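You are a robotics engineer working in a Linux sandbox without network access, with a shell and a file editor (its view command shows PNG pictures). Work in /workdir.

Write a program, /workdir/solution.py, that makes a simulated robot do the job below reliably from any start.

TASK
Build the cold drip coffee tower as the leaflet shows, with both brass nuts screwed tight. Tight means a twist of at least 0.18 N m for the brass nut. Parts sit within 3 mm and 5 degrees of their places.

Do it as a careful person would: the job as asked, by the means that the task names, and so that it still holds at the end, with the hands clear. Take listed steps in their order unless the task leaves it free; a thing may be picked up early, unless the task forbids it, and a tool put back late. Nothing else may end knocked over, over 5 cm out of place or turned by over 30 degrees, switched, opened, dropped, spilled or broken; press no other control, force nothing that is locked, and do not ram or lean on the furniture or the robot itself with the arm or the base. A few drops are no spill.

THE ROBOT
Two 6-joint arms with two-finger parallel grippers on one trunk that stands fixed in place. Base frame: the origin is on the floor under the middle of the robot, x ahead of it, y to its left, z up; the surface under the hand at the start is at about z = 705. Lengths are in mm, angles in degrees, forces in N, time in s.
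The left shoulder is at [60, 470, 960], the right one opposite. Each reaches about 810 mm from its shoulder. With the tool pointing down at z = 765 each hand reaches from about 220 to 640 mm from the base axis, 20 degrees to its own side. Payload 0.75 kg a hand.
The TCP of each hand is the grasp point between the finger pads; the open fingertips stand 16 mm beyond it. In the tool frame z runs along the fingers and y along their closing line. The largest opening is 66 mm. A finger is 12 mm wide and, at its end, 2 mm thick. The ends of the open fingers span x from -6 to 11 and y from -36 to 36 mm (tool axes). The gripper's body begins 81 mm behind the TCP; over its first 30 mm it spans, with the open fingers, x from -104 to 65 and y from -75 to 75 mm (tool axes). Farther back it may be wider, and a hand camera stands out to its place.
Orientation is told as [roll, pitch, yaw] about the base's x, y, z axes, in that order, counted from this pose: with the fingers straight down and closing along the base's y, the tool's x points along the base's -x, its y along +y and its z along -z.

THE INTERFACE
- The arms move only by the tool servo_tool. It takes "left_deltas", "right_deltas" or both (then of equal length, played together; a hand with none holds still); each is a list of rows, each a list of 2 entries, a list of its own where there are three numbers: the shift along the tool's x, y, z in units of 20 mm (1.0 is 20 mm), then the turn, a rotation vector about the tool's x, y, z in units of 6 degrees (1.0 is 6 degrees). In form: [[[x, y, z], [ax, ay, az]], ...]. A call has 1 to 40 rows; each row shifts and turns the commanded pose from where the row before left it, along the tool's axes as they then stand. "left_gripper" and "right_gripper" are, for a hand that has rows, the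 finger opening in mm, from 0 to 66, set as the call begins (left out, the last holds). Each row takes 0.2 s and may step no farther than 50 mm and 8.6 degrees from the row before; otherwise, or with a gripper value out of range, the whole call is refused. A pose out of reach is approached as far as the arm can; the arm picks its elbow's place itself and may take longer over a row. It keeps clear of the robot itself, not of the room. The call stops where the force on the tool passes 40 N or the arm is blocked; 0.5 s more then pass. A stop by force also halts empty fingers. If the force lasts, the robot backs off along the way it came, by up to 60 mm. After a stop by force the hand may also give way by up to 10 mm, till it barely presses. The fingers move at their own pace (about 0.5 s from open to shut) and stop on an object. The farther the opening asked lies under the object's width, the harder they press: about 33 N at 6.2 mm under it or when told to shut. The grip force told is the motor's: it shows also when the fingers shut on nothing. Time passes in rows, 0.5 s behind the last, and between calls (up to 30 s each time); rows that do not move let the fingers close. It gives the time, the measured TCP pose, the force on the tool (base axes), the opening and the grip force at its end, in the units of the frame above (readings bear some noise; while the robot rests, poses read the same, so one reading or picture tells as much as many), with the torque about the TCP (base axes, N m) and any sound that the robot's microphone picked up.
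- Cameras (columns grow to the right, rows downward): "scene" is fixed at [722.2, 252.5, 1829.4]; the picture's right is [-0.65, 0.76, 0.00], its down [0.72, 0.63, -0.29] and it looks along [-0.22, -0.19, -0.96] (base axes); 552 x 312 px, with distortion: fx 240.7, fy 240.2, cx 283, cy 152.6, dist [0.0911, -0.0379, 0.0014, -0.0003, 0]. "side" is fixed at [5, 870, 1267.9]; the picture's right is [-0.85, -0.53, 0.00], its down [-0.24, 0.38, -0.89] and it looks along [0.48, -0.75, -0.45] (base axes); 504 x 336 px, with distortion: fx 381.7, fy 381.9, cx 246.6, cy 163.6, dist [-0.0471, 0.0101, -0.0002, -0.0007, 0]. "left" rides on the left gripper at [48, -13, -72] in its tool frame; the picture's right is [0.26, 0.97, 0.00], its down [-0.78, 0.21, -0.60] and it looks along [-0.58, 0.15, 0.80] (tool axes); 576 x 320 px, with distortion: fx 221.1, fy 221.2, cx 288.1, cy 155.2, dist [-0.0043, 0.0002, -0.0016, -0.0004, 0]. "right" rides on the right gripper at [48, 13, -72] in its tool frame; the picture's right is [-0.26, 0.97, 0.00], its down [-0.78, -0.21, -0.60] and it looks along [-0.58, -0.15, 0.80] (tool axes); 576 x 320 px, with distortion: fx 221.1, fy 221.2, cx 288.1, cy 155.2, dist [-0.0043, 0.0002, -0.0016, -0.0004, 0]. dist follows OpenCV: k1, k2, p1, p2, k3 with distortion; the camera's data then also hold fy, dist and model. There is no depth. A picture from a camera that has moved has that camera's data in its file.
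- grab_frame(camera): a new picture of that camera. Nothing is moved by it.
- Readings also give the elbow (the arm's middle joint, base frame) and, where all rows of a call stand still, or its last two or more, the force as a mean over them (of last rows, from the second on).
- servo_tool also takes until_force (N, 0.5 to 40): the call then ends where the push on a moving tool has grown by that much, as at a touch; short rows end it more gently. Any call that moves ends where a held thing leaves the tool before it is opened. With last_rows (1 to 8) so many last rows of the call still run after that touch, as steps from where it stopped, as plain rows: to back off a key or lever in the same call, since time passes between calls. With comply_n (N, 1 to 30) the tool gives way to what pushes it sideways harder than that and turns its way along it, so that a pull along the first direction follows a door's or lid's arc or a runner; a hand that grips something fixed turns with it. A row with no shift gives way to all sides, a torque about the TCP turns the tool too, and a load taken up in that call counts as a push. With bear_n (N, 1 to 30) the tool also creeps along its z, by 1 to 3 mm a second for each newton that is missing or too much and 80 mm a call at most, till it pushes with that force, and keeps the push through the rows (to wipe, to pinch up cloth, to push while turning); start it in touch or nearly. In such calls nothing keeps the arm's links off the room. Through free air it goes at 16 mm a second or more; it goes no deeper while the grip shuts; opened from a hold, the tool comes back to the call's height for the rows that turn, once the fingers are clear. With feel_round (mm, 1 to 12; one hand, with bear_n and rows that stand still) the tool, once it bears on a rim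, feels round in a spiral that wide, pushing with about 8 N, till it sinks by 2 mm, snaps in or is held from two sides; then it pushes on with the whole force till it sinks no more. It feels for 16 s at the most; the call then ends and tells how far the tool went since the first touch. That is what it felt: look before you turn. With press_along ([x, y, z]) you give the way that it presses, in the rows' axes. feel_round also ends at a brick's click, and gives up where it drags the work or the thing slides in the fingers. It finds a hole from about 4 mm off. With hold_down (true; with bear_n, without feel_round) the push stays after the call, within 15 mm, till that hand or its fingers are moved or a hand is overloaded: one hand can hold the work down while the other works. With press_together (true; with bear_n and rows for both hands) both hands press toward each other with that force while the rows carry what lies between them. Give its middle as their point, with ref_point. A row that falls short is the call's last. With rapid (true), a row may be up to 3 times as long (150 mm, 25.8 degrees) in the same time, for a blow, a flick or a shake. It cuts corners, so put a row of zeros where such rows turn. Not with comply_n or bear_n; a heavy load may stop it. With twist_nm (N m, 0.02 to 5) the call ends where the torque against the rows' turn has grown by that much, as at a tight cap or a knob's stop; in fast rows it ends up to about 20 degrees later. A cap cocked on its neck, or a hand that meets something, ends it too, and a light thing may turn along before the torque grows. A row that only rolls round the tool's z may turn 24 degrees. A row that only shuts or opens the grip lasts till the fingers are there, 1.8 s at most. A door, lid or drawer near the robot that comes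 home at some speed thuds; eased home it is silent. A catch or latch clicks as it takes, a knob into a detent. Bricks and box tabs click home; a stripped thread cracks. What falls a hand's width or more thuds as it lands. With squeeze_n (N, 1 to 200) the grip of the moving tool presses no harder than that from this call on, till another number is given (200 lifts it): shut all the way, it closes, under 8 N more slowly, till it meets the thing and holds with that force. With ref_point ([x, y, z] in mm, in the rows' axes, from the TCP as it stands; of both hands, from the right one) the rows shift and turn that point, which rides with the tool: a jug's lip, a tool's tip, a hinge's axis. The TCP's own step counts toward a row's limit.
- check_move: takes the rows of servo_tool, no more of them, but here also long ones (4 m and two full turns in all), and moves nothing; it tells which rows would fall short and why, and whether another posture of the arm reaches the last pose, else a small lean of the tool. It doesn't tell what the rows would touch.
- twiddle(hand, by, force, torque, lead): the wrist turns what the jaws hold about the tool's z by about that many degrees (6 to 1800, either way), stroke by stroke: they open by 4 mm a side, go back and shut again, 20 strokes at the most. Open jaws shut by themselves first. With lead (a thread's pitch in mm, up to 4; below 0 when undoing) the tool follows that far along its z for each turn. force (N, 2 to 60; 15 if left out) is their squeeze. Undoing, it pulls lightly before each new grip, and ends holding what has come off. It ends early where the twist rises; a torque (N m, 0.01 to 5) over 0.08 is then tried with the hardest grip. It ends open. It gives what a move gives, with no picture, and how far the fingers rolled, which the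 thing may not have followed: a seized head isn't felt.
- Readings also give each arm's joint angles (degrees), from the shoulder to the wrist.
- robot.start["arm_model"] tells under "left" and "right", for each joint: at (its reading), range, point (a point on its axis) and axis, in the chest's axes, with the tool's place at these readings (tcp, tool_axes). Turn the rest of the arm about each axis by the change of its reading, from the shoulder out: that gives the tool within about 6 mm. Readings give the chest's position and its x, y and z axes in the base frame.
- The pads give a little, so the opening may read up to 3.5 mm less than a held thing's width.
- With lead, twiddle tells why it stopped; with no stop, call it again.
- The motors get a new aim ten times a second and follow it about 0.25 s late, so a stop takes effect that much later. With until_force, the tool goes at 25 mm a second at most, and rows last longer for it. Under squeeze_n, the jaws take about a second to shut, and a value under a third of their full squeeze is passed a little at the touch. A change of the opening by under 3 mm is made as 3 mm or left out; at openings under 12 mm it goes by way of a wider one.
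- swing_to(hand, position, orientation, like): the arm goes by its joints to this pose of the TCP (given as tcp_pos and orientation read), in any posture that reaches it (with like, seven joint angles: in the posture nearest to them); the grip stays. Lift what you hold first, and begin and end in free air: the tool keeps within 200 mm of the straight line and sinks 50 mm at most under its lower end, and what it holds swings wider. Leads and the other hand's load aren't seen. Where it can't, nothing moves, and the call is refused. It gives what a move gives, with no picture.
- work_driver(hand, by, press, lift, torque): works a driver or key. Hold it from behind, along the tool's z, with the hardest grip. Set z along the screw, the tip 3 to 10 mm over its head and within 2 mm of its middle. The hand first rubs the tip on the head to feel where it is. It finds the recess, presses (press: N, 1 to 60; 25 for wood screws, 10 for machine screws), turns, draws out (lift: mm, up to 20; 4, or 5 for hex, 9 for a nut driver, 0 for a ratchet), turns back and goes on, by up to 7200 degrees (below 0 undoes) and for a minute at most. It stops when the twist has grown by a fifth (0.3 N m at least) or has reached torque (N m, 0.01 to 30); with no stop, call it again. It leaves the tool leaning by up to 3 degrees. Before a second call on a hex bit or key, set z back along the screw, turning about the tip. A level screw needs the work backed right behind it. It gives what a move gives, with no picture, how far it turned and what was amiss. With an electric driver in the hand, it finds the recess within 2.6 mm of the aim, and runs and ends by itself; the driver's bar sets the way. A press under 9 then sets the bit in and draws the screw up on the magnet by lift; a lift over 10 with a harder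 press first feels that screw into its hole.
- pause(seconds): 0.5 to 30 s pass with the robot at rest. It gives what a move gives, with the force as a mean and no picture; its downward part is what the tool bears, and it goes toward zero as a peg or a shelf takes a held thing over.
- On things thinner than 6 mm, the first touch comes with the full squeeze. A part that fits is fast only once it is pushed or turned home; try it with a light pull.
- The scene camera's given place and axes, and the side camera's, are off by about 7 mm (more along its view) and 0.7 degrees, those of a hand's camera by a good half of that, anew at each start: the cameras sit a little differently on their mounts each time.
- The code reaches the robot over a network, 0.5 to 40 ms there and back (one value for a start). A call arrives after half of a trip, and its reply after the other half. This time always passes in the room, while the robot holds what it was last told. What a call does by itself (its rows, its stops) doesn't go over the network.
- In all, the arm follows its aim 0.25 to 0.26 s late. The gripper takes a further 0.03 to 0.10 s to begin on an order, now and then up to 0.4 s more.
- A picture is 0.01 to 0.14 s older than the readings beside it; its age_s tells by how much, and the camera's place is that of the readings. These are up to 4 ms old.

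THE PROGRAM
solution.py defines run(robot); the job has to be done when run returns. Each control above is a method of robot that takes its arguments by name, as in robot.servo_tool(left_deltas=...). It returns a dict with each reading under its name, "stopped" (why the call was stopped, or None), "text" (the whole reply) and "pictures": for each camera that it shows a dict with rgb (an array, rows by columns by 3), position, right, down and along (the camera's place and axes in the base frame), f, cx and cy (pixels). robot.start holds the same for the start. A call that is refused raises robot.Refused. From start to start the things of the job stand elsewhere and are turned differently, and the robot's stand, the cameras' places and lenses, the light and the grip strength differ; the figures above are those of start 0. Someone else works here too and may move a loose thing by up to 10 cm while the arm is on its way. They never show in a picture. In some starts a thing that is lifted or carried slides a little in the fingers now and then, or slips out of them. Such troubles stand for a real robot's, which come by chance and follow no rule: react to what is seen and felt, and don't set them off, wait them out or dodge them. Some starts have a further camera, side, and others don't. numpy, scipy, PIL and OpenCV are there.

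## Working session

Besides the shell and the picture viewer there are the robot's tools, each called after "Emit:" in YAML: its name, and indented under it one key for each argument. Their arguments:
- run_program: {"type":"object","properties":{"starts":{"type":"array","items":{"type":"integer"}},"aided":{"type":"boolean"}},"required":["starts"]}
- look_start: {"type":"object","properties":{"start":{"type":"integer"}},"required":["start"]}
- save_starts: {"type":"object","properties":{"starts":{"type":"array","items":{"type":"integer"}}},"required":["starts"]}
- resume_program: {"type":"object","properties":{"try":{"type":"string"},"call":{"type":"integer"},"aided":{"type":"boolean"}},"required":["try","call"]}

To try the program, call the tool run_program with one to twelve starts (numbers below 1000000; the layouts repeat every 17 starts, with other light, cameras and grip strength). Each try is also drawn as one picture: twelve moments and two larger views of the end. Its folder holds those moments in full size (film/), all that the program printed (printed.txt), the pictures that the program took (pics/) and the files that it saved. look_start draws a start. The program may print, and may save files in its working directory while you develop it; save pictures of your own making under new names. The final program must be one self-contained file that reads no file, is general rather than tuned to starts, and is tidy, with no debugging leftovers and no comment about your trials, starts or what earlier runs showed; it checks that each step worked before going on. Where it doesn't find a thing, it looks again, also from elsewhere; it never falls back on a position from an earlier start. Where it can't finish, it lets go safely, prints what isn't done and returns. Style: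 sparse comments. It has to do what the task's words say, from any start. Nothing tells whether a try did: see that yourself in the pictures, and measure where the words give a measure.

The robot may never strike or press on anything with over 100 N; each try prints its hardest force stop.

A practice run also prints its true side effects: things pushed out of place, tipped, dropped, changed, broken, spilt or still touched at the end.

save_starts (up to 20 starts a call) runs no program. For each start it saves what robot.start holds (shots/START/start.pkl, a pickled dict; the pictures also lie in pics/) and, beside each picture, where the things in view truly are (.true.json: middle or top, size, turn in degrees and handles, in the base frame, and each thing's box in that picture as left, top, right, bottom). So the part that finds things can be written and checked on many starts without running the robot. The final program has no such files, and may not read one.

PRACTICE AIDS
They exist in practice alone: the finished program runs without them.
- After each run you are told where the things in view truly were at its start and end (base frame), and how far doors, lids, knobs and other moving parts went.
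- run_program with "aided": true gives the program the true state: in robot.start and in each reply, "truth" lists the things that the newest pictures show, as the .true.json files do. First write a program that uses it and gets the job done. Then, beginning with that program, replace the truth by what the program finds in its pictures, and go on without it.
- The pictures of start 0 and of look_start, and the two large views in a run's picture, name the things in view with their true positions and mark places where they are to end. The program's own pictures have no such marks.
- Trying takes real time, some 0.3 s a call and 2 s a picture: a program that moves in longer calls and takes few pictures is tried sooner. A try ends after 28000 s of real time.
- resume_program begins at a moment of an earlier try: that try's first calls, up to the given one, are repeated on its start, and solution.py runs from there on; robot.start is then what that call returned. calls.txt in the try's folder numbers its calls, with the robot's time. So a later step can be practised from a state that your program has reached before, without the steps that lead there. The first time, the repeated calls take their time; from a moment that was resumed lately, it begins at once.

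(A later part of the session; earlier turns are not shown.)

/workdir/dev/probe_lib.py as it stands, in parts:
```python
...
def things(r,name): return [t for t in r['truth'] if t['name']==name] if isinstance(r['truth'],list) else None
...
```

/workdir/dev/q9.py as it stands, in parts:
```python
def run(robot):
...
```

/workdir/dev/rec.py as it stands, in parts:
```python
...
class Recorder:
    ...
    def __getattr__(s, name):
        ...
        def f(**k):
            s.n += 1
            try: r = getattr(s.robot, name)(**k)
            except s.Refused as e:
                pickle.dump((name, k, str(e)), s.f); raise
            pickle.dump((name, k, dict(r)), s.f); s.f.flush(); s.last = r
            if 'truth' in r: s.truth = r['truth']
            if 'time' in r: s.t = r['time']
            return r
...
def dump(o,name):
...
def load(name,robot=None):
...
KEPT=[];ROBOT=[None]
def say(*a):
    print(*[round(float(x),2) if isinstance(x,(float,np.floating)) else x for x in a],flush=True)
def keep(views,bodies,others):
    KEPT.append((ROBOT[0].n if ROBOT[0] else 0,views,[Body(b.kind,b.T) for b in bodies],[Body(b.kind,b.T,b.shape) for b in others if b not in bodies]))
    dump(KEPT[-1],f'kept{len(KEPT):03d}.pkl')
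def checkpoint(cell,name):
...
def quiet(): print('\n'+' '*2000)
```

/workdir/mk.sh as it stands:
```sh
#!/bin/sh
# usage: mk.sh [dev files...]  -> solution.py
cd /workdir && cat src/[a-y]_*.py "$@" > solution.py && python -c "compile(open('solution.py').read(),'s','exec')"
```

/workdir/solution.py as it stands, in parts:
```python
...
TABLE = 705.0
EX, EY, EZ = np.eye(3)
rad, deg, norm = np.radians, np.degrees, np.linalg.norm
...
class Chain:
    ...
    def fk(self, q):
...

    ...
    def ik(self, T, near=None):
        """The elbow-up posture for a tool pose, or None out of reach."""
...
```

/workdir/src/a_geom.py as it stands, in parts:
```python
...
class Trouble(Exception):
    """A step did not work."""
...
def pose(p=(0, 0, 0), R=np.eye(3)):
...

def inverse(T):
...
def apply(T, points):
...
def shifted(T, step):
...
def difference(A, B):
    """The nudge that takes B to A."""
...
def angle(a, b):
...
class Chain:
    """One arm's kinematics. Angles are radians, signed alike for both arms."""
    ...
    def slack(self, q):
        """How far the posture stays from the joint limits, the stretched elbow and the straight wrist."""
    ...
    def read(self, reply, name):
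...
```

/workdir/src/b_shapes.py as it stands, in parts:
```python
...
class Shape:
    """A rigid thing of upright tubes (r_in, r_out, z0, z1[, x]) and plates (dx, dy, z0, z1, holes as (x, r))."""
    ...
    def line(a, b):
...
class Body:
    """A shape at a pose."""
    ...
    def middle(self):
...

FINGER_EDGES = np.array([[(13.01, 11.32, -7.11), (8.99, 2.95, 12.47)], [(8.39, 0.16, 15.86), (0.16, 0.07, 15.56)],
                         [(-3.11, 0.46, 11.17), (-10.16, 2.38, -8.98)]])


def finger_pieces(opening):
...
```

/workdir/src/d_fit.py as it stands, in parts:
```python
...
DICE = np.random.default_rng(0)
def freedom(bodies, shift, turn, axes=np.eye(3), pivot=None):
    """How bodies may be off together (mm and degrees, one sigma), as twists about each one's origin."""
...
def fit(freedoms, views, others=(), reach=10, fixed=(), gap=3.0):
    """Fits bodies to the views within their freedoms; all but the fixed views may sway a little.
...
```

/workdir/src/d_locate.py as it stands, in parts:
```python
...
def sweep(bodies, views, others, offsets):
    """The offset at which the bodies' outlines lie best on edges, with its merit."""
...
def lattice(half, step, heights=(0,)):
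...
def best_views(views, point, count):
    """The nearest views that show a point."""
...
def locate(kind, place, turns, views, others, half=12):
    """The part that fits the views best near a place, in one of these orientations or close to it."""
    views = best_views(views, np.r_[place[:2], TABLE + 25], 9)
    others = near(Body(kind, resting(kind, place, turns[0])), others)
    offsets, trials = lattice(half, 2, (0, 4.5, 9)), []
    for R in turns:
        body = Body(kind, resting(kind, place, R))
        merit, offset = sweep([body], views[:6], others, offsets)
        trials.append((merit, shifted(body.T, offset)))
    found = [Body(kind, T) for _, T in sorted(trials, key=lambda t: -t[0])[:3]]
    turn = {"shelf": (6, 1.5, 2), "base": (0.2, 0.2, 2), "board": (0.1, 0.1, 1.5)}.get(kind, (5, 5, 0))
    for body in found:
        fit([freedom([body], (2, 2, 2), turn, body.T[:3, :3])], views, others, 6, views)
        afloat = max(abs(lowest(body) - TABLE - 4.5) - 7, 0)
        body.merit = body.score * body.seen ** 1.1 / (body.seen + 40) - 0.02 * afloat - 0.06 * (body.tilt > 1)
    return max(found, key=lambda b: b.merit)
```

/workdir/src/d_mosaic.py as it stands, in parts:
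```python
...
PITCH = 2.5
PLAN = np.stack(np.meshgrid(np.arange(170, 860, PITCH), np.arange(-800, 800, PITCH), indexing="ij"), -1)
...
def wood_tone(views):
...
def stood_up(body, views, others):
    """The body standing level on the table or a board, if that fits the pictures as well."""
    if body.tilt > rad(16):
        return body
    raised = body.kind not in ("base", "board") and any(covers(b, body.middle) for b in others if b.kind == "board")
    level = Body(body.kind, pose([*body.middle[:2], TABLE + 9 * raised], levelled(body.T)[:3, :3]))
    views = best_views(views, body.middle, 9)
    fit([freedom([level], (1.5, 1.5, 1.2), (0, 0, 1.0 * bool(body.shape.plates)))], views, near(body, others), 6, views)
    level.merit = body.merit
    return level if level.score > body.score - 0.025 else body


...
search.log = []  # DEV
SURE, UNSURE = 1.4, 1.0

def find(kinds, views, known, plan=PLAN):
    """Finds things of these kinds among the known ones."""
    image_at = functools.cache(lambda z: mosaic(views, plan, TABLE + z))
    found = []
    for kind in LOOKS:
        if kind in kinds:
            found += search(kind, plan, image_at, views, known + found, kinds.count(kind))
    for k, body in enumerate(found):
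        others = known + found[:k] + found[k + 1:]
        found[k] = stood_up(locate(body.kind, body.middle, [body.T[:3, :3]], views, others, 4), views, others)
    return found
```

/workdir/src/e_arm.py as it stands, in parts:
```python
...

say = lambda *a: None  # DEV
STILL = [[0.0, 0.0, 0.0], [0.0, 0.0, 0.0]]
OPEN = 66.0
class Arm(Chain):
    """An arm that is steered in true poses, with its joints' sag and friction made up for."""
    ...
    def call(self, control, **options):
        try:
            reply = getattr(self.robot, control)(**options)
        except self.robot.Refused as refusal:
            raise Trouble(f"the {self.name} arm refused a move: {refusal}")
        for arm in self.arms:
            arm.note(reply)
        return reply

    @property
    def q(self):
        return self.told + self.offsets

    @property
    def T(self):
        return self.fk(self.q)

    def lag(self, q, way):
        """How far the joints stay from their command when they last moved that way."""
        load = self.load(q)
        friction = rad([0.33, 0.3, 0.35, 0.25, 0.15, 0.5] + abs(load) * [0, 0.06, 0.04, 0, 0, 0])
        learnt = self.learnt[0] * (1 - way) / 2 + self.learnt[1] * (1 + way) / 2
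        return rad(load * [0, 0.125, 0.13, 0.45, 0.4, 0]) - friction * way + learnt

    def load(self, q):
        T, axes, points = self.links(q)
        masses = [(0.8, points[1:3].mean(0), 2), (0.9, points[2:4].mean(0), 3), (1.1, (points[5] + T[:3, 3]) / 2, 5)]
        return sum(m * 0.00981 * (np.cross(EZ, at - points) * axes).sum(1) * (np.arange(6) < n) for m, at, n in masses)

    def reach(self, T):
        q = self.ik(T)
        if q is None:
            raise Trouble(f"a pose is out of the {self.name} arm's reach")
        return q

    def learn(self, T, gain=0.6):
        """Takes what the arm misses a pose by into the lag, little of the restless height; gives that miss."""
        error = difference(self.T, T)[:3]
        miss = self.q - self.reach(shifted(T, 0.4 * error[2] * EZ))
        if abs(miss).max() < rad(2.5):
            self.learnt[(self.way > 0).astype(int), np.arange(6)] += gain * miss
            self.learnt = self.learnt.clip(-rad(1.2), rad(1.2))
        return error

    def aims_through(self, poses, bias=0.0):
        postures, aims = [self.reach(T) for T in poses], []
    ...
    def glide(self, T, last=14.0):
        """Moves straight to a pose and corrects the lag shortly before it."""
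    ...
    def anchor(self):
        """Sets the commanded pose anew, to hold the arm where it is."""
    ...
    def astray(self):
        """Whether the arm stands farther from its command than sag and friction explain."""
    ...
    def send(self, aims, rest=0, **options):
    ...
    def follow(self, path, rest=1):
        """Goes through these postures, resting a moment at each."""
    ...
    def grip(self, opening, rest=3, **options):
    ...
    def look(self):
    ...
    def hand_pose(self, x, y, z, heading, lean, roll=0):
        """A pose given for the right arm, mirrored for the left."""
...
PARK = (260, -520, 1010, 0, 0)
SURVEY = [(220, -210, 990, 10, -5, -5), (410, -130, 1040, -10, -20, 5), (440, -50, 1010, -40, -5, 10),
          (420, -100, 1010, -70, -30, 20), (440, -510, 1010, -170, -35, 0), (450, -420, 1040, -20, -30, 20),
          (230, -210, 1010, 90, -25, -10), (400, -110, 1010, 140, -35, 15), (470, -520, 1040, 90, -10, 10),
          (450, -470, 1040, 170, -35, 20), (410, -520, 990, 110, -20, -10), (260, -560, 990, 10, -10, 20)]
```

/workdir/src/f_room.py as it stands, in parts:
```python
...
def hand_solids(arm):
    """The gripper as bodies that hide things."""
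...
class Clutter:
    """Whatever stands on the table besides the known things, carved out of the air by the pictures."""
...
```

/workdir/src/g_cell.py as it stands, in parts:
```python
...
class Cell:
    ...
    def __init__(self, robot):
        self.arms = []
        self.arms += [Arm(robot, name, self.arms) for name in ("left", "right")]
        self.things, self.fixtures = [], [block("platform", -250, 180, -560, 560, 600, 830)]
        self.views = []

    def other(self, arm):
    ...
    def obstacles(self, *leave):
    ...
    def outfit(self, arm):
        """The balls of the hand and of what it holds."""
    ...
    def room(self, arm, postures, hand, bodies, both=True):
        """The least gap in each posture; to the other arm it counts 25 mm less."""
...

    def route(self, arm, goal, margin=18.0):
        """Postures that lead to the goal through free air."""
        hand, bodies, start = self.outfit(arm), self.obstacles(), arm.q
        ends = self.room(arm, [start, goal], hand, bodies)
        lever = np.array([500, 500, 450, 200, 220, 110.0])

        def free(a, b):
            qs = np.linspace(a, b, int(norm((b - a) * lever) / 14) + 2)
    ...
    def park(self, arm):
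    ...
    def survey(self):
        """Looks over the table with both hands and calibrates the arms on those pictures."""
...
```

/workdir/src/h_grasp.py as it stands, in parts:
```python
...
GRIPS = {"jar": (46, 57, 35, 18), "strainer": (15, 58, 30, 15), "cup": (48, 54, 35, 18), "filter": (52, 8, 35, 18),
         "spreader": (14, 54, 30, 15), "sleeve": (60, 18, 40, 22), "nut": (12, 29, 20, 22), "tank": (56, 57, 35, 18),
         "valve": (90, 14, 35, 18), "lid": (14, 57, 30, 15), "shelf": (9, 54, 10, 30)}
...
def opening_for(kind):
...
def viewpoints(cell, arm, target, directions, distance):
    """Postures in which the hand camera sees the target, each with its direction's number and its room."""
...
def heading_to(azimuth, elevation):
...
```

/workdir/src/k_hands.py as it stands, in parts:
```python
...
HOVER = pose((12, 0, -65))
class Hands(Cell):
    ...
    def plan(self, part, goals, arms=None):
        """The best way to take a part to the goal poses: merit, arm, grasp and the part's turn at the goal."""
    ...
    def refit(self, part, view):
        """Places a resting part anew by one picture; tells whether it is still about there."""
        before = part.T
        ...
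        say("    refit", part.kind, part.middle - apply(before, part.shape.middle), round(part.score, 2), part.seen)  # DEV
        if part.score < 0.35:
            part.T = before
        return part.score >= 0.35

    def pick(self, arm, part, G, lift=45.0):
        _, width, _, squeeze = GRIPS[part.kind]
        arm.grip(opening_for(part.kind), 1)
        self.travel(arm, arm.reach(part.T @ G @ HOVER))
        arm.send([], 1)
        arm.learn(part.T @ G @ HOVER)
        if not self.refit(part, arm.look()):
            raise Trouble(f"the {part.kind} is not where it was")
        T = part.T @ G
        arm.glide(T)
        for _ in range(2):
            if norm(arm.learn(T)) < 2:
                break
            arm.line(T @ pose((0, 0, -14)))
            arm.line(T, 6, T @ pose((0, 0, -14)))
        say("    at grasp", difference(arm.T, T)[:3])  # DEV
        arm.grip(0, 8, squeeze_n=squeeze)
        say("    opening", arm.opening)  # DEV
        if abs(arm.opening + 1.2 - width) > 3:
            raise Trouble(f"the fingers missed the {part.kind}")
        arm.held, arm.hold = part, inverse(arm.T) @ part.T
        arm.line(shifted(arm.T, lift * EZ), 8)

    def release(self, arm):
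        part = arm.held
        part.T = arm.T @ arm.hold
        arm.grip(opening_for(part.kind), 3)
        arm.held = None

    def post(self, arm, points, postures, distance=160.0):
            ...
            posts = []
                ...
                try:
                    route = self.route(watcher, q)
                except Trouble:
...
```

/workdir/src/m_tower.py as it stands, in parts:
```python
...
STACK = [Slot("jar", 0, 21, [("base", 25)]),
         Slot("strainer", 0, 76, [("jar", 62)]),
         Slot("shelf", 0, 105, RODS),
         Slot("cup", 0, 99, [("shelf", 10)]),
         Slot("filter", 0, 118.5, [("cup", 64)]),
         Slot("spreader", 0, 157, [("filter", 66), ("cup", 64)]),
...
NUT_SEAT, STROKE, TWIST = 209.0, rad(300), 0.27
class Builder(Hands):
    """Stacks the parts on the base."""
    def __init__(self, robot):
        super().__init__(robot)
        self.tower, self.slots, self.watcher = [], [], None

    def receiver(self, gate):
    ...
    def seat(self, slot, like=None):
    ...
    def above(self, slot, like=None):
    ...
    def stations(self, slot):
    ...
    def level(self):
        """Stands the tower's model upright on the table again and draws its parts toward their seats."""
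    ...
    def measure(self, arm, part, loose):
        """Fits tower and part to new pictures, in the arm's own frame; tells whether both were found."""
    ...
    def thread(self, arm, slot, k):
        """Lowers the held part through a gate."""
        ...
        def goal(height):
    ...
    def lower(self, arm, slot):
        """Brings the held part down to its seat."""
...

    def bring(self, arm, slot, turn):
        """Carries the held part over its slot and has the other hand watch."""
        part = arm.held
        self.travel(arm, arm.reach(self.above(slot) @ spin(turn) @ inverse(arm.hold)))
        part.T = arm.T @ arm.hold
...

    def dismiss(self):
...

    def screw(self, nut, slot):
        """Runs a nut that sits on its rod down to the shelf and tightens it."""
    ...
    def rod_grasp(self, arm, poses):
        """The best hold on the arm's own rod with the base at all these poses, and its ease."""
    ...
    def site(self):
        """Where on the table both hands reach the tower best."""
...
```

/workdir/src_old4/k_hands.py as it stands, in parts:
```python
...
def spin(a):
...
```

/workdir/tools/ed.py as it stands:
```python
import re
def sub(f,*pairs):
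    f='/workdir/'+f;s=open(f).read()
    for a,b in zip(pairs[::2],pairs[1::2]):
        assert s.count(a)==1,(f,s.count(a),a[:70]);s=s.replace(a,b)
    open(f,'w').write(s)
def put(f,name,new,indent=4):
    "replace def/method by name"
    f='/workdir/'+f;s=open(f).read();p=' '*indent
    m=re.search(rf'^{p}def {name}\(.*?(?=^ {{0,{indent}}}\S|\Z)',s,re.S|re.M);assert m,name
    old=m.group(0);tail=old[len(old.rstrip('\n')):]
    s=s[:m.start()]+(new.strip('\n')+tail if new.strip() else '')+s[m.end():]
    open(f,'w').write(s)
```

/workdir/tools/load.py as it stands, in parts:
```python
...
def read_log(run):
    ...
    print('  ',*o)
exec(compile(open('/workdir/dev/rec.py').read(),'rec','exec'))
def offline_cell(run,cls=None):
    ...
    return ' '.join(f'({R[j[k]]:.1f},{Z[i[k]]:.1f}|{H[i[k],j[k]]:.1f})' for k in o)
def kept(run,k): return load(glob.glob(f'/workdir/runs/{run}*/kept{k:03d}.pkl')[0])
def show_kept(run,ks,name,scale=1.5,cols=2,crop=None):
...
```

View /workdir/v/a.png

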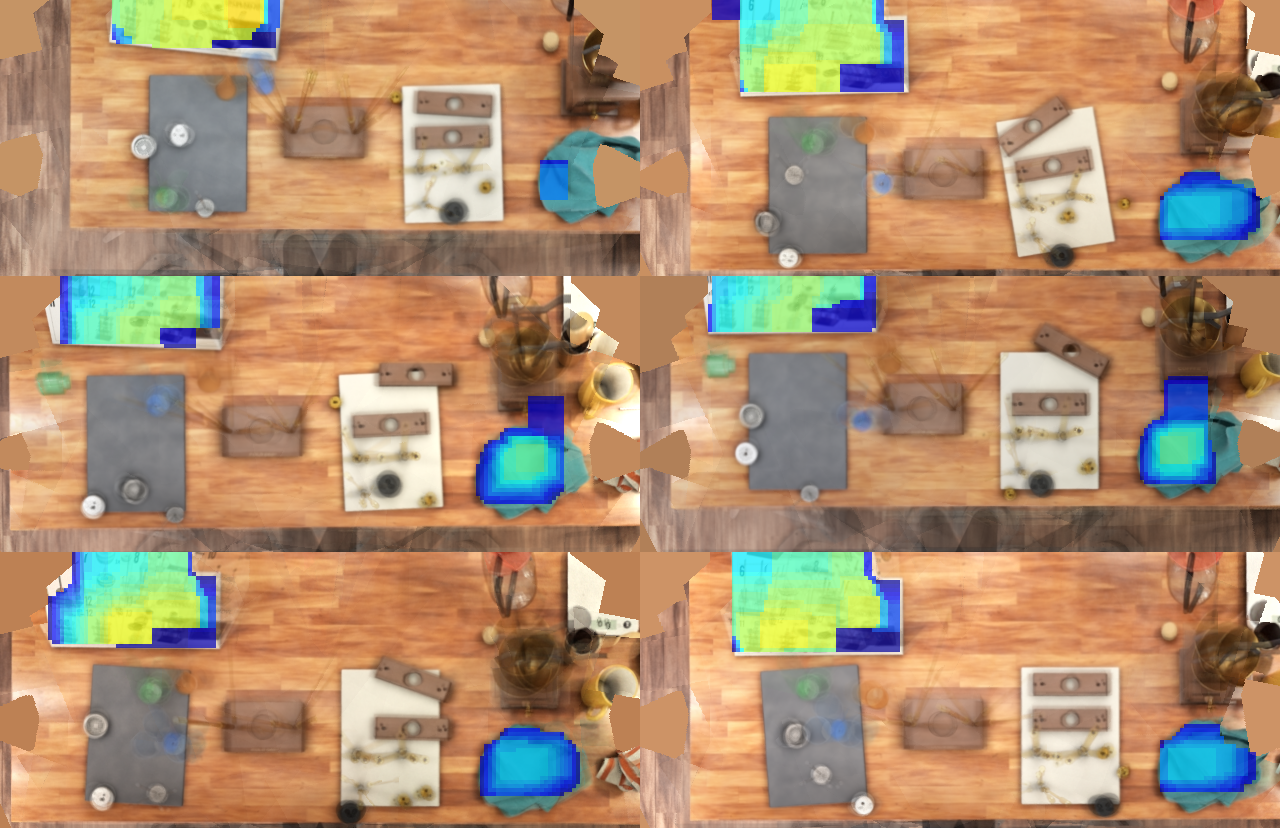

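```bash
cd /workdir; cat > /tmp/t.py <<'E'
exec(open('tools/load.py').read())
for s in map(int,sys.argv[1:]):
    cell=load(f'ck/cal{s}.pkl');t0=time.time();cell.things=load(f'ck/found{s}.pkl')
    if s==10: cell.things=[b for b in cell.things if b.kind!='jar']+[b for b in load('ck/true10.pkl') if b.kind=='jar']
    for a in cell.arms:a.wood=wood_tone([v for v in cell.views if v.chain is a])
    cell.fixtures.append(Body('clutter',np.eye(4),Clutter(cell.views,cell.things)))
    cell.tower=[b for b in cell.things if b.kind=='base'];cell.level();base=cell.tower[0];goal=cell.site()
    path=[shifted(base.T,(goal-base.T)[:3,3]*k) for k in np.linspace(0,1,4)]
    o=f'{s}: {base.T[:2,3].round()}->{goal[:2,3].round()} rods {[round(float(cell.rod_grasp(a,path)[1])) for a in cell.arms]}';base.T=goal
    for slot in STACK:
        loose=[b for b in cell.things if b.kind==slot.kind and b not in cell.tower]
        part,(m,arm,G,turn)=max(((b,cell.plan(b,cell.stations(slot))) for b in loose),key=lambda p:p[1][0])
        o+=f' {slot.kind[:3]} {m:.0f}{arm.name[0] if arm else ""}'+(f'<{part.middle[:2].round()} t{deg(part.tilt):.0f}>' if m<2 else '')
        part.T=cell.seat(slot);cell.tower.append(part);cell.slots.append(slot)
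    print(o,f'{time.time()-t0:.0f}s',flush=True)
E
(python /tmp/t.py 0 2 4 6 8 10 12 14 16 > /tmp/a.txt 2>&1 &); timeout 570 python /tmp/t.py 1 3 5 7 9 11 13 15 2>&1; sleep 45; cat /tmp/a.txt
```

```text
1: [415. -60.]->[345. -20.] rods [11, 14] jar 14l str 12l she 14r cup 14l fil 12l spr 13l sle 14r sle 14r she 14r nut 13r nut 13r tan 15l val 13r lid 13r 5s
3: [421.  43.]->[345. -17.] rods [12, 11] jar 14l str 12l she 10r cup 14l fil 12l spr 13l sle 15r sle 14r she 11r nut 13r nut 10r tan 15l val 13r lid 12r 5s
5: [471.  -8.]->[345. -18.] rods [13, 11] jar 14l str 12l she 14r cup 14l fil 12l spr 14l sle 14r sle 14r she 11r nut 12r nut 12r tan 15l val 13r lid 13r 6s
7: [475. -13.]->[345. -13.] rods [14, 12] jar 14l str 12l she 10r cup 14l fil 12l spr 13l sle 14r sle 14r she 9r nut 13r nut 11r tan 15l val 13r lid 13r 6s
9: [565.  -9.]->[404. -19.] rods [12, 13] jar 14l str 12l she 9r cup 14l fil 12l spr 14l sle 15r sle 14r she -99<[ 717. -378.] t11> nut 15r nut 14r tan 14l val 13r lid 13r 5s
11: [479.  87.]->[345.   7.] rods [12, 12] jar 14l str 12l she 14r cup 14l fil 12l spr 14l sle 15r sle 15r she 8r nut 13r nut 14r tan 15l val 13r lid 13r 6s
13: [427.  40.]->[345. -10.] rods [13, 11] jar 14l str 12l she 10r cup 14l fil 12l spr 14l sle 15r sle 14r she 11r nut 12r nut 9r tan 15l val 13r lid 12r 6s
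15: [469.  41.]->[345. -19.] rods [14, 11] jar 14l str 12l she 10r cup 14l fil 12l spr 14l sle 14r sle 14r she 11r nut 13r nut 13r tan 15l val 13r lid 13r 6s
0: [524. -11.]->[352. -11.] rods [14, 14] jar 14l str 12l she 9r cup 14l fil 12l spr 14l sle 14r sle 14r she 7r nut 13r nut 10r tan 15l val 13r lid 13r 5s
2: [520.  49.]->[360. -11.] rods [12, 11] jar 14l str 12l she 9r cup 14l fil 12l spr 14l sle 14r sle 14r she 7r nut 12r nut 6r tan 15l val 13r lid 13r 4s
4: [422.  39.]->[345.  -1.] rods [10, 11] jar 14l str 12l she 10r cup 14l fil 12l spr 13l sle 14r sle 14r she 11r nut 13r nut 11r tan 15l val 13r lid 13r 5s
6: [467. 144.]->[345.  64.] rods [14, 13] jar 14l str 12l she 14r cup 14l fil 12l spr 14l sle 15r sle 14r she 10r nut 12r nut 9r tan 15l val 13r lid 13r 6s
8: [468.  45.]->[345.   5.] rods [11, 11] jar 14l str 12l she 10r cup 14l fil 12l spr 14l sle 14r sle 14r she 10r nut 13r nut 13r tan 15l val 13r lid 12r 6s
10: [521.  90.]->[361.  10.] rods [11, 12] jar 14l str 12l she 9r cup 14l fil 12l spr 14l sle 15r sle 14r she 10r nut 13r nut 5r tan 15l val 13r lid 13r 5s
12: [420. 138.]->[345.  58.] rods [12, 13] jar 14l str 12l she 14r cup 14l fil 12l spr 13l sle 15r sle 14r she 10r nut 13r nut 13r tan 15l val 13l lid 13r 6s
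14: [ 427. -109.]->[345. -89.] rods [13, 12] jar 14r str 12l she 10r cup 14l fil 12l spr 13l sle 14r sle 14r she 11r nut 14r nut 8r tan 15l val 13r lid 13r 7s
16: [473. -11.]->[345. -11.] rods [13, 12] jar 14l str 12l she 14r cup 14l fil 12l spr 11l sle 14r sle 14r she 11r nut 13r nut 11r tan 15l val 13r lid 13r 6s
```

```bash
cd /workdir; df -h . | tail -1; du -sh runs; cat dev/q8.py; sed -n 1,200p runs/025*/printed.txt | cut -c1-150 | head -90
```

```text
/dev/vda        252G  3.6G   78G   5% /
1.8G	runs
def run(robot):
    cell=resume(robot,'runs/021*/ck_8.pkl');robot=ROBOT[0];L,R=cell.arms
    cell.slots=STACK[:6]+[STACK[7],STACK[6],STACK[8]]
    for i in range(4):cell.level()
    st=cell.stroke;done=[]
    def stroke(arm,running,careful):
        t=st(arm,running,careful)
        if t and not done:
            done.append(1);say('undo',np.array([arm.roll(-rad(3),2) for k in range(12)]));t=st(arm,running,True)
        return t
    cell.stroke=stroke
    try:
      for slot in STACK[9:11]:
        cell.install(slot);part=cell.tower.pop();cell.slots.pop()
        cell.screw(part,slot)
        cell.tower.append(part);cell.slots.append(slot._replace(z=209))
      del cell.stroke;checkpoint(cell,'nuts')
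      for k in range(11,14):
        cell.install(STACK[k]);checkpoint(cell,str(k))
      for a in cell.arms:cell.park(a)
    except Exception: traceback.print_exc()
    quiet()
  nut plan 12.43 right (array([ 0.  ,  0.26, 21.48]), np.float64(19.999999999999993))
    refit nut [ 0.07  0.42 -1.28] 0.66 73
    at grasp [-0.77  0.04 -0.22]
    opening 28.4
    measured 0.67 0.6 146 [0.27 0.32 0.27]
      sink [-0.2  -1.43 -3.4 ]
      sink [-1.09 -0.6  -0.31]
      sink [ 0.21 -0.09 -0.7 ]
    measured 0.67 0.62 140 [0.27 0.31 0.25]
    off gate [-0.06 -0.04  5.09] [-0.66  0.61  0.  ]
    measured 0.68 0.61 138 [0.26 0.31 0.24]
    off gate [ 1.04 -0.46 -6.  ] [-0.26 -0.2  -0.  ]
    off seat [ 1.03 -0.45  1.  ] [-0.26 -0.2  -0.  ]
    measured 0.71 0.57 185 [0.23 0.26 0.27]
    placed True [ 0.97 -0.74  0.84] [ 0.34 -1.15  0.  ]
    measured 0.6 0.56 100 [0.27 0.15 0.55]
    stroke 0 7.18 [ 0.03 -0.08 24.66]
      sink [-0.64  0.43 -0.13]
    measured 0.61 0.61 117 [0.26 0.12 0.37]
    stroke 1 6.75 [-0.16  1.16  0.28]
    measured 0.6 0.59 117 [0.26 0.13 0.38]
    stroke 2 5.97 [-0.41  0.67  0.48]
    measured 0.61 0.6 115 [0.26 0.13 0.38]
    stroke 3 5.72 [-0.2   1.2   1.85]
    measured 0.62 0.57 117 [0.27 0.13 0.4 ]
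    stroke 4 4.63 [-1.29 -1.03  1.92]
      twist 30.0 0.11 -0.02
      twist 60.0 0.11 -0.02
      twist 90.0 0.12 -0.01
      twist 120.0 0.16 0.03
      twist 150.0 0.13 -0.0
      twist 180.0 0.13 0.0
      twist 210.0 0.14 0.01
      twist 240.0 0.09 -0.04
      twist 270.0 0.16 0.03
      twist 300.0 0.12 -0.01
    measured 0.62 0.59 116 [0.27 0.13 0.39]
    stroke 5 3.87 [-0.37  0.01  2.58]
      twist 30.0 0.15 0.02
      twist 60.0 0.13 0.0
      twist 90.0 0.08 -0.05
      twist 120.0 0.11 -0.02
      twist 150.0 0.11 -0.02
      twist 180.0 0.12 -0.01
      twist 210.0 0.08 -0.05
      twist 240.0 0.08 -0.05
      twist 270.0 0.13 0.0
      twist 300.0 0.14 0.01
    measured 0.62 0.58 117 [0.26 0.13 0.4 ]
    stroke 6 2.83 [-1.64  0.93  3.38]
      twist 30.0 0.14 0.01
      twist 60.0 0.15 0.02
      twist 90.0 0.15 0.02
      twist 120.0 0.15 0.02
      twist 150.0 0.06 -0.07
      twist 180.0 0.13 0.0
      twist 210.0 0.14 0.01
      twist 240.0 0.11 -0.02
      twist 270.0 0.12 -0.01
      twist 300.0 0.11 -0.02
    measured 0.62 0.57 117 [0.27 0.13 0.41]
    stroke 7 2.5 [-1.02 -1.02  2.9 ]
      twist 30.0 0.07 -0.06
      twist 60.0 0.23 0.1
      twist 75.0 0.33 0.2
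      twist 82.0 0.44 0.31
undo [-0.32 -0.35 -0.31 -0.27 -0.25 -0.18 -0.25 -0.2  -0.16 -0.22 -0.2  -0.16]
      twist 30.0 0.39 0.26
      twist 37.0 0.46 0.33
    measured 0.61 0.61 100 [0.15 0.28 0.52]
    tight at 1.44
  nut plan 10.45 right (array([ 0.22,  0.13, 21.48]), np.float64(19.999999999999993))
    refit nut [ 1.52  1.17 -0.53] 0.68 69
    at grasp [-1.2  -0.69 -0.45]
    opening 28.4
    measured 0.67 0.6 146 [0.28 0.29 0.26]
      sink [-0.99 -1.65 -3.76]
      sink [ 0.46  0.14 -3.99]
    measured 0.67 0.59 141 [0.24 0.26 0.21]
    off gate [-0.71 -1.24  0.71] [-2.15  0.05  0.  ]
      sink [-0.42  0.93 -7.93]
      sink [-1.41  0.87  2.7 ]
      sink [-1.84  0.18  2.03]
      sink [-1.14  0.18  0.93]
    measured 0.68 0.62 143 [0.27 0.29 0.23]
    off gate [-0.22  1.25  6.56] [ 3.7  -2.15 -0.  ]
      sink [ 0.11 -0.5   3.28]
    measured 0.69 0.61 142 [0.24 0.26 0.23]
    off gate [-0.45 -1.34  9.51] [-1.83  0.05  0.  ]
      sink [-0.69  0.01  2.73]
```

```bash
cd /workdir; rm -rf src_old3; cp -r src src_old5; python - <<'E'
exec(open('tools/ed.py').read())
sub('src/g_cell.py','''        self.views = []
''','''        self.views, self.lost = [], []
''')
put('src/g_cell.py','travel','''
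    def raised(self, arm, q):
        """The posture lifted till the hand and its load clear all that may stand on the table."""
        T, balls = arm.fk(q), self.outfit(arm)
        up = TABLE + 125 - (apply(T, balls[:, :3])[:, 2] - balls[:, 3]).min()
        high = arm.ik(shifted(T, up * EZ))
        usable = up > 15 and high is not None and arm.slack(high) > 0
        return high if usable and self.room(arm, [high], balls, self.obstacles())[0] > 18 else q

    def travel(self, arm, goal):
        if arm.astray():
            say("    astray")  # DEV
            arm.anchor()
        stops = [arm.q, goal]
        if norm((arm.fk(goal) - arm.T)[:2, 3]) > 110:
            stops[1:1] = [self.raised(arm, q) for q in stops]
        arm.follow([q for a, b in zip(stops, stops[1:]) if (a != b).any() for q in self.route(arm, a, b)] or [goal])
''')
sub('src/g_cell.py','''    def route(self, arm, goal, margin=18.0):''','''    def route(self, arm, start, goal, margin=18.0):''',
'hand, bodies, start = self.outfit(arm), self.obstacles(), arm.q','hand, bodies = self.outfit(arm), self.obstacles()',
'''        for arm in self.arms:
            arm.anchor()
        return counts
''','''        for arm in self.arms:
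            arm.anchor()
            arm.wood = wood_tone([view for view in self.views if view.chain is arm])
        return counts

    def overview(self):
        """New pictures of the whole table."""
        views = []
        for arm in self.arms:
            if arm.held is None:
                self.park(self.other(arm))
                arm.grip(OPEN, 1)
                for place in SURVEY:
                    views += self.look_from(arm, [arm.ik(shifted(arm.hand_pose(*place), up * EZ)) for up in (-20, 30, 80)])
        return views

    def look_from(self, arm, postures):
        """A picture from the first of these postures that can be reached, if any."""
        for q in postures:
            if q is not None and arm.slack(q) > 0 and self.room(arm, [q], self.outfit(arm), self.obstacles())[0] > 25:
                try:
                    route = self.route(arm, arm.q, q)
                except Trouble:
                    continue
                arm.follow(route, rest=2)
                return [arm.look()]
        return []

    def look_at(self, point):
        """Pictures of a place from four sides, taken by the nearer free hand."""
        arm = min((arm for arm in self.arms if arm.held is None), key=lambda arm: norm(arm.shoulder - point))
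        if self.other(arm).held is None:
            self.park(self.other(arm))
        arm.grip(OPEN, 1)
        views, home = [], np.arctan2(*(arm.shoulder - point)[1::-1])
        for azimuth in home + rad([-90, 0, 90, 180]):
            aside = list(itertools.product(rad([0, -35, 35]), rad([58, 75, 42])))
            posts = [(abs(aside[k][0]) + abs(aside[k][1] - 1) + distance / 200 + 0.3 * abs(q - arm.q).sum() + abs(q[3]) / 2, q)
                     for distance in (260, 330)
                     for q, k, gap in viewpoints(self, arm, point, [heading_to(azimuth + a, e) for a, e in aside], distance)
                     if gap > 30]
            views += self.look_from(arm, [q for _, q in sorted(posts, key=lambda p: p[0])[:3]])
        for view in views:
            view.hidden = hand_solids(self.other(arm))
        return views

    def seek(self, kinds, views, plan=PLAN):
        """Finds things of these kinds and looks closer at those in doubt."""
        found = find(kinds, views, self.things, plan)
        sure, doubtful = [b for b in found if b.merit > SURE], [b for b in found if b.merit <= SURE]
        say("  seek", [(b.kind, b.middle.round(), round(deg(b.tilt)), round(b.merit, 2)) for b in found if len(kinds) < 5 or b.merit < 1.5])  # DEV
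        self.things += sure
        try:
            for body in doubtful:
                views += self.look_at(body.middle)
            if doubtful:
                doubtful = find([b.kind for b in doubtful], views, self.things, plan)
                say("  again", [(b.kind, b.middle.round(), round(deg(b.tilt)), round(b.merit, 2)) for b in doubtful])  # DEV
        finally:
            self.things = [b for b in self.things if b not in sure]
        return sure + [b for b in doubtful if b.merit > LIKELY]

    def take_stock(self, kinds):
        """Finds all the things and what else stands in the way."""
        for attempt in range(3):
            missing = list((collections.Counter(kinds) - collections.Counter(b.kind for b in self.things)).elements())
            if set(missing) <= {"board"} and attempt:
                break
            if attempt == 2:
                raise Trouble("not found: " + ", ".join(missing))
            self.views += self.overview() if attempt else []
            found = self.seek(missing, self.views)
            self.things += found
        self.fixtures.append(Body("clutter", np.eye(4), Clutter(self.views, self.things)))
        for body in self.things:
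            if body.kind in SOCKETS and body.tilt < rad(8):
                self.fixtures.append(Body("socket", body.T, SOCKETS[body.kind]))
        self.views = [next(view for view in self.views if view.chain is arm) for arm in self.arms]

    def find_again(self, part):
        """Looks for a part near where it was last, then over the whole table."""
        self.things.remove(part)
        try:
            place = np.r_[part.middle[:2], TABLE + 30]
            i, j = np.unravel_index(norm(PLAN - place[:2], axis=2).argmin(), PLAN.shape[:2])
            n = int((150 + part.shape.radius) / PITCH)
            views = self.look_at(place)
            found = views and self.seek([part.kind], views, PLAN[max(i - n, 0):i + n, max(j - n, 0):j + n])
            keep(views, found or [], self.things)  # DEV
            found = found or self.seek([part.kind], views + self.overview())
        finally:
            self.things.append(part)
        if not found:
            raise Trouble(f"the {part.kind} is nowhere to be seen")
        part.T = found[0].T
''')
sub('src/d_mosaic.py','SURE, UNSURE = 1.4, 1.0','SURE, LIKELY, UNSURE = 1.4, 1.2, 0.9')
sub('src/b_shapes.py','''

FINGER_EDGES''','''SOCKETS = {"sleeve": Shape([(0, 14, 0, 9)]), "valve": Shape([(0, 9, 0, 20)])}

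FINGER_EDGES''','''}
SOCKETS''','''}
SOCKETS''') if 0 else None
s=open('src/b_shapes.py').read().replace('''}


FINGER_EDGES''','''}
SOCKETS = {"sleeve": Shape([(0, 14, 0, 9)]), "valve": Shape([(0, 9, 0, 20)])}

FINGER_EDGES''');open('src/b_shapes.py','w').write(s)
sub('src/k_hands.py','route = self.route(watcher, q)','route = self.route(watcher, watcher.q, q)')
put('src/k_hands.py','pick','''
    def pick(self, arm, part, G, lift=45.0):
        _, width, _, squeeze = GRIPS[part.kind]
        arm.grip(opening_for(part.kind), 1)
        self.travel(arm, arm.reach(part.T @ G @ HOVER))
        arm.send([], 1)
        arm.learn(part.T @ G @ HOVER)
        self.lost.append(part)
        if not self.refit(part, arm.look()):
            raise Trouble(f"the {part.kind} is not where it was")
        T = part.T @ G
        x = difference(arm.T, T @ HOVER)
        if norm(x[:3]) > 30 or norm(x[3:]) > rad(15):
            raise Trouble(f"the hand is not over the {part.kind}")
        arm.glide(T)
        for _ in range(2):
            if norm(arm.learn(T)) < 2:
                break
            arm.line(T @ pose((0, 0, -14)))
            arm.line(T, 6, T @ pose((0, 0, -14)))
        say("    at grasp", difference(arm.T, T)[:3])  # DEV
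        arm.grip(0, 8, squeeze_n=squeeze)
        say("    opening", arm.opening)  # DEV
        if abs(arm.opening + 1.2 - width) > 3:
            raise Trouble(f"the fingers missed the {part.kind}")
        arm.held, arm.hold = part, inverse(arm.T) @ part.T
        self.lost.remove(part)
        arm.line(shifted(arm.T, lift * EZ), 8)
''')
sub('src/k_hands.py','''        if part.score < 0.35:
            part.T = before''','''        keep([view], [part], self.things)  # DEV
        if part.score < 0.35:
            part.T = before''')
sub('src/m_tower.py','self.tower, self.slots, self.watcher = [], [], None','self.tower, self.slots, self.watcher = [], [], None\n        self.turn, self.laid = 0.0, None',
'''    def bring(self, arm, slot, turn):''','''    def bring(self, arm, slot):''','@ spin(turn) @ inverse(arm.hold)','@ spin(self.turn) @ inverse(arm.hold)')
put('src/m_tower.py','fetch','''
    def fetch(self, slot):
        """Picks up a part for the slot; gives the arm."""
        loose = [b for b in self.things if b.kind == slot.kind and b not in self.tower]
        part, (merit, arm, G, self.turn) = max(((b, self.plan(b, self.stations(slot))) for b in loose),
                                               key=lambda p: p[1][0])
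        say(f"  {slot.kind} plan", merit, arm and arm.name, part.middle, deg(part.tilt), arm and G[:3, 3], arm and deg(angle(G[:3, 2], -EZ)))  # DEV
        if merit < 0:
            raise Trouble(f"no grasp takes the {slot.kind} to the tower")
        self.park(self.other(arm))
        self.pick(arm, part, G)
        return arm
''')
put('src/m_tower.py','install','''
    def lay(self, slot):
        """Puts a part on its seat and lets it go."""
        arm = next((arm for arm in self.arms if arm.held is not None), None) or self.fetch(slot)
        part = arm.held
        self.bring(arm, slot)
        for k in range(len(slot.gates)):
            self.thread(arm, slot, k)
        self.lower(arm, slot)
        self.release(arm)
        self.laid = part
        arm.line(shifted(arm.T, 25 * EZ), 8, rest=2)
        part.T = self.seat(slot, part.T)
        found = self.measure(arm, part, lambda part: freedom([part], (1.5, 1.5, 1.5), (1.5, 1.5, 0.5)))
        miss = difference(part.T, self.seat(slot, part.T))
        say("    placed", found, miss[:3], deg(miss[3:]))  # DEV
        self.dismiss()

    def install(self, slot):
        if self.laid is None:
            self.lay(slot)
        if slot.kind == "nut":
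            self.screw(self.laid)
            slot = slot._replace(z=NUT_SEAT)
        self.tower.append(self.laid)
        self.slots.append(slot)
        self.laid = None
        self.level()

    # ------------------------------------------------------------ getting over troubles

    def resight(self):
        """Finds the tower again, wherever near it has been pushed."""
        base, parts = self.tower[0], self.tower + [self.laid] * (self.laid is not None)
        views = self.look_at(base.middle + 0.5 * max(b.middle[2] - TABLE for b in parts) * EZ)
        others = [b for b in self.obstacles(*parts) if b in self.things]
        on_base, start, trials = [inverse(base.T) @ b.T for b in parts], base.T, []

        def put(T):
            for body, local in zip(parts, on_base):
                body.T = T @ local

        for turn in rad(np.arange(-30, 31, 3)):
            put(start @ spin(turn))
            merit, offset = sweep(parts, views, others, lattice(114, 3))
            trials.append((merit, shifted(base.T, offset)))
        put(max(trials, key=lambda t: t[0])[1])
        score = fit([freedom(parts, (4, 4, 1), (0.2, 0.2, 2))], views, others, 12)
        say("  resight", score, difference(base.T, start)[:3], deg(difference(base.T, start)[5]), [round(b.score, 2) for b in parts])  # DEV
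        keep(views, parts, others)  # DEV
        if score < 0.4:
            put(start)
            raise Trouble("the tower is not to be seen")
        self.level()

    def back_off(self, arm):
        """Takes a hand away from whatever it touches; notes a part that has left it."""
        arm.anchor()
        part, slot = arm.held, STACK[min(len(self.slots), len(STACK) - 1)]
        if part is not None:
            arm.send([], 4)
            part.T = arm.T @ arm.hold
            if abs(arm.opening + 1.2 - GRIPS[part.kind][1]) > 5:
                say("  lost from the hand", part.kind, arm.opening, part.middle)  # DEV
                arm.held = None
                self.lost.append(part)
            elif norm((part.T - self.above(slot))[:2, 3]) < 30:
                arm.line(shifted(arm.T, max((self.above(slot) - part.T)[2, 3], 0) * EZ), 8)
        if arm.held is None and abs(arm.ik(arm.hand_pose(*PARK)) - arm.q).max() > rad(5):
            arm.grip(min(OPEN, arm.opening + 22))
            away = shifted(arm.T @ pose((0, 0, -25)), 15 * EZ)
            if arm.ik(away) is not None:
                arm.line(away)

    def recover(self):
        """Frees the hands after a step has failed and looks how things stand."""
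        self.watcher = None
        at_tower = any(norm((arm.T - self.tower[0].T)[:2, 3]) < 160 for arm in self.arms)
        for arm in self.arms:
            self.back_off(arm)
        if at_tower:
            self.resight()
        while self.lost:
            self.find_again(self.lost[-1])
            self.lost = [part for part in self.lost if part is not self.lost[-1]]

    def persist(self, step, *args):
        for attempt in range(6):
            try:
                if attempt:
                    self.recover()
                return step(*args)
            except Trouble as trouble:
                reason = trouble
                troubled(self, trouble)  # DEV
        raise reason

    def build(self):
        self.survey()
        self.take_stock(["board", "board", "base"] + [slot.kind for slot in STACK])
        self.tower = [b for b in self.things if b.kind == "base"]
        self.level()
        checkpoint(self, "stock")  # DEV
        self.persist(self.draw_near)
        checkpoint(self, "near")  # DEV
        self.go_on()

    def go_on(self):
        for slot in STACK[len(self.slots):]:
            self.persist(self.install, slot)
            checkpoint(self, str(len(self.slots)))  # DEV
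        for arm in self.arms:
            self.park(arm)
''')
sub('src/m_tower.py','def screw(self, nut, slot):','def screw(self, nut):')
# dev recorder
sub('dev/rec.py','''            pickle.dump((name, k, dict(r)), s.f); s.f.flush(); s.last = r''','''            pickle.dump((name, k, {a:b for a,b in r.items() if a!='pictures'}), s.f); s.f.flush(); s.last = r
            if r.get('stopped'): print('  STOP', s.n, r['stopped'], '|', r['text'][-200:].replace('\\n',' '), flush=True)
            elif any(w in r.get('text','').lower() for w in ('sound','heard','thud','click','crack')): print('  SOUND', s.n, [l for l in r['text'].split('\\n') if any(w in l.lower() for w in ('sound','heard','thud','click','crack'))], flush=True)''',
'''    KEPT.append((ROBOT[0].n if ROBOT[0] else 0,views,[Body(b.kind,b.T) for b in bodies],[Body(b.kind,b.T,b.shape) for b in others if b not in bodies]))
    dump(KEPT[-1],f'kept{len(KEPT):03d}.pkl')''','''    if not ROBOT[0]: return
    vs=[copy.copy(v) for v in views]
    for v in vs: c=v.chain;v.chain=Chain.__new__(Chain);v.chain.__dict__.update({k:x for k,x in c.__dict__.items() if k not in('arms','robot','held')})
    dump((ROBOT[0].n,vs,[Body(b.kind,b.T) for b in bodies],[Body(b.kind,b.T,b.shape) for b in others if b not in bodies]),f'kept{ROBOT[0].n:04d}.pkl')
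def troubled(cell,t):
    print(f'!! TROUBLE call {ROBOT[0].n} t {ROBOT[0].t:.0f}: {t} @',' > '.join(f.name for f in traceback.extract_tb(t.__traceback__)[1:]),flush=True)
    cell.n=ROBOT[0].n;dump(cell,f'ck_trouble{cell.n}.pkl')''')
sub('dev/rec.py','''def say(*a):
    print(*[''','''def say(*a):
    print(f'{ROBOT[0].n:4d}' if ROBOT[0] else '',*[''')
sub('src/e_arm.py','say = lambda *a: None  # DEV\n','')
sub('tools/load.py',"kept{k:03d}.pkl","kept{k:04d}.pkl")
open('dev/full.py','w').write('''def run(robot):
    robot=ROBOT[0]=Recorder(robot);cell=Builder(robot)
    try: cell.build();print('DONE',robot.t)
    except Exception: traceback.print_exc()
    quiet()
''')
E
grep -n "__getstate__\|def _get\|def _set" dev/rec.py; python - <<'E'
exec(open('tools/load.py').read())
S,L=read_log('027')
for n,k,r in L[-3:]: print(n,r if isinstance(r,str) else (list(r.keys()),r['text'][:900]))
E
```

```text
36:def _get(v): return {k:x for k,x in v.__dict__.items() if k not in('smooth','ridges')}
37:def _set(v,d): v.__dict__.update(d);v.ridges=None;v.smooth=cv2.GaussianBlur(v.rgb.astype(np.float32),(0,0),0.5)
38:View.__getstate__=_get;View.__setstate__=_set
servo_tool (['stopped', 'text', 'time', 'left_tcp_pos', 'left_orientation', 'left_force', 'left_mean force', 'left_wrist_torque', 'left_opening', 'left_finger_force', 'left_joint angles', 'left_elbow', 'right_tcp_pos', 'right_orientation', 'right_force', 'right_mean force', 'right_wrist_torque', 'right_opening', 'right_finger_force', 'right_joint angles', 'right_elbow', "right joints allow a turn about the tool's z of", 'chest position', 'chest axes', 'pictures'], "time: 1121.7\nleft_tcp_pos: [341.3, 1.9, 994.3]\nleft_orientation: [-1.8, -32.4, -62.3]\nleft_force: [-0.7, 1.0, 1.5]\nleft_mean force: [-0.36, 0.55, 1.88]\nleft_wrist_torque: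 [0.1, 0.1, 0.05]\nleft_opening: 56.5\nleft_finger_force: 15.1\nleft_joint angles: [57.4, 17.5, 0.0, 85.1, 6.2, 45.4, -8.5]\nleft_elbow: [139.0, 346.2, 1227.9]\nright_tcp_pos: [334.2, -76.5, 941.8]\nright_orientation: [-42.9, 71.6, -133.4]\nright_force: [-5.4, -5.2, 2.4]\nright_mean force: [-4.36, -4.7, 2.29]\nright_wrist_torque: [0.04, -0.1, 0.18]\nright_opening: 66.0\nright_finger_force: 0.1\nright_joint angles: [35.6, 19.4, 0.0, 122.3, 109.9, 58.5, 49.5]\nright_elbow: [187.0, -379.0, 1223.1]\nright joints allow a turn about the tool's z of: [120.0, -220.0]\nchest position: [-0.1, 0.1, 960.0]\nchest axes: [[1.0, 0.0, 0.0], [0.0, 1.0, 0.0], [0.0, 0.0, 1.0]]")
grab_frame (['stopped', 'text', 'taken', 'pictures'], 'taken')
grab_frame (['stopped', 'text', 'taken', 'pictures'], 'taken')
```

```bash
cd /workdir; cat > /tmp/t.py <<'E'
exec(open('tools/load.py').read())
import resource
cell=load('ck/cal10.pkl');cell.lost=[];cell.turn,cell.laid=0,None
for a in cell.arms:a.wood=wood_tone([v for v in cell.views if v.chain is a])
V=cell.views
def follow(s,path,rest=1): s.told=path[-1]-s.offsets;print('   follow',s.name,len(path),s.T[:3,3],s.T[:3,2])
Arm.follow=follow;Arm.grip=lambda *a,**k:None;Arm.anchor=lambda s:None;Arm.astray=lambda s:False
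Arm.look=lambda s:copy.copy(best_views(V,PT[0],4)[DICE.integers(4)])
PT=[np.array([600,590,730.])]
t0=time.time();cell.take_stock(["board", "board", "base"] + [slot.kind for slot in STACK]);print(time.time()-t0,len(cell.things),len(cell.fixtures))
cell.tower = [b for b in cell.things if b.kind == "base"]
PT[0]=cell.tower[0].middle;cell.tower[0].T=shifted(cell.tower[0].T,[40,-70,0])@spin(.1);t0=time.time();cell.resight();print(time.time()-t0)
for b in [b for b in cell.things if b.kind in('lid','nut')]:
    PT[0]=b.middle;b.T=shifted(b.T,[40,-70,0]);t0=time.time();cell.find_again(b);print(time.time()-t0,b.middle-PT[0])
print(len(cell.overview()),resource.getrusage(0).ru_maxrss/1e3)
E
python /tmp/t.py 2>&1 | cut -c1-170 | sed 's/np.float64//g' | grep -v "follow" 
```

```text
   seek [('board', array([495., 404., 709.]), 0, (1.38)), ('base', array([521.,  90., 816.]), 0, (1.42)), ('tank', array([495., 244., 743.]), 0, np.fl
   again [('board', array([492., 406., 711.]), 0, (1.28)), ('tank', array([495., 244., 743.]), 0, (1.13)), ('cup', array([627., 594., 728.]), 82, np.f
   seek [('tank', array([495., 244., 743.]), 0, (1.14)), ('cup', array([631., 598., 750.]), 16, (0.6)), ('sleeve', array([ 456., -140.,  756.]), 0, np
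   again [('tank', array([495., 244., 743.]), 0, (1.13)), ('cup', array([627., 594., 728.]), 82, (1.04)), ('sleeve', array([ 456., -140.,  756.]), 0, 
Traceback (most recent call last):
  File "/tmp/t.py", line 10, in <module>
    t0=time.time();cell.take_stock(["board", "board", "base"] + [slot.kind for slot in STACK]);print(time.time()-t0,len(cell.things),len(cell.fixtures))
                   ~~~~~~~~~~~~~~~^^^^^^^^^^^^^^^^^^^^^^^^^^^^^^^^^^^^^^^^^^^^^^^^^^^^^^^^^^^^
  File "/workdir/src/g_cell.py", line 183, in take_stock
    raise Trouble("not found: " + ", ".join(missing))
Trouble: not found: cup, sleeve, sleeve, nut, nut, tank, valve
```

```bash
cd /workdir; python - <<'E'
exec(open('tools/ed.py').read())
sub('src/d_mosaic.py','''    level.merit = body.merit
''','','''views, others, 4), views, others)
''','''views, others, 4), views, others)
        found[k].merit = body.merit
''')
E
python /tmp/t.py 2>&1 | cut -c1-250 | sed 's/np.float64//g' | grep -v "follow" 
```

```text
   seek [('cup', array([624., 593., 733.]), 86, (1.25)), ('jar', array([644., 175., 736.]), 0, (1.28))]
   again [('cup', array([622., 594., 737.]), 82, (1.38)), ('jar', array([718., 657., 740.]), 94, (1.69))]
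40.943519115448 17 5
   resight 0.62 [-39.38  69.     0.04] -5.84 [(0.62)]
1.0715532302856445
   seek [('lid', array([ 335., -205.,  717.]), 17, (1.89))]
1.1399433612823486 [-1.48 -2.15 -4.15]
   seek [('nut', array([ 379., -320.,  722.]), 0, (1.48))]
1.090714931488037 [ 0.06 -0.   -0.1 ]
   seek [('nut', array([ 316., -126.,  713.]), 16, (1.57))]
1.1210248470306396 [-0.41  0.08 -1.42]
24 335.084
```

```bash
cd /workdir; python - <<'E'
exec(open('tools/ed.py').read())
sub('src/d_locate.py','''        body.merit = body.score * body.seen ** 1.1 / (body.seen + 40) - 0.02 * afloat - 0.06 * (body.tilt > 1)''',
'''        evidence = body.seen ** 1.1 / (body.seen + min(1.8 * body.shape.radius, 90))
        body.merit = body.score * evidence - 0.02 * afloat - 0.06 * (body.tilt > 1)''')
E
./mk.sh dev/rec.py dev/full.py
```

```text
(no output)
```

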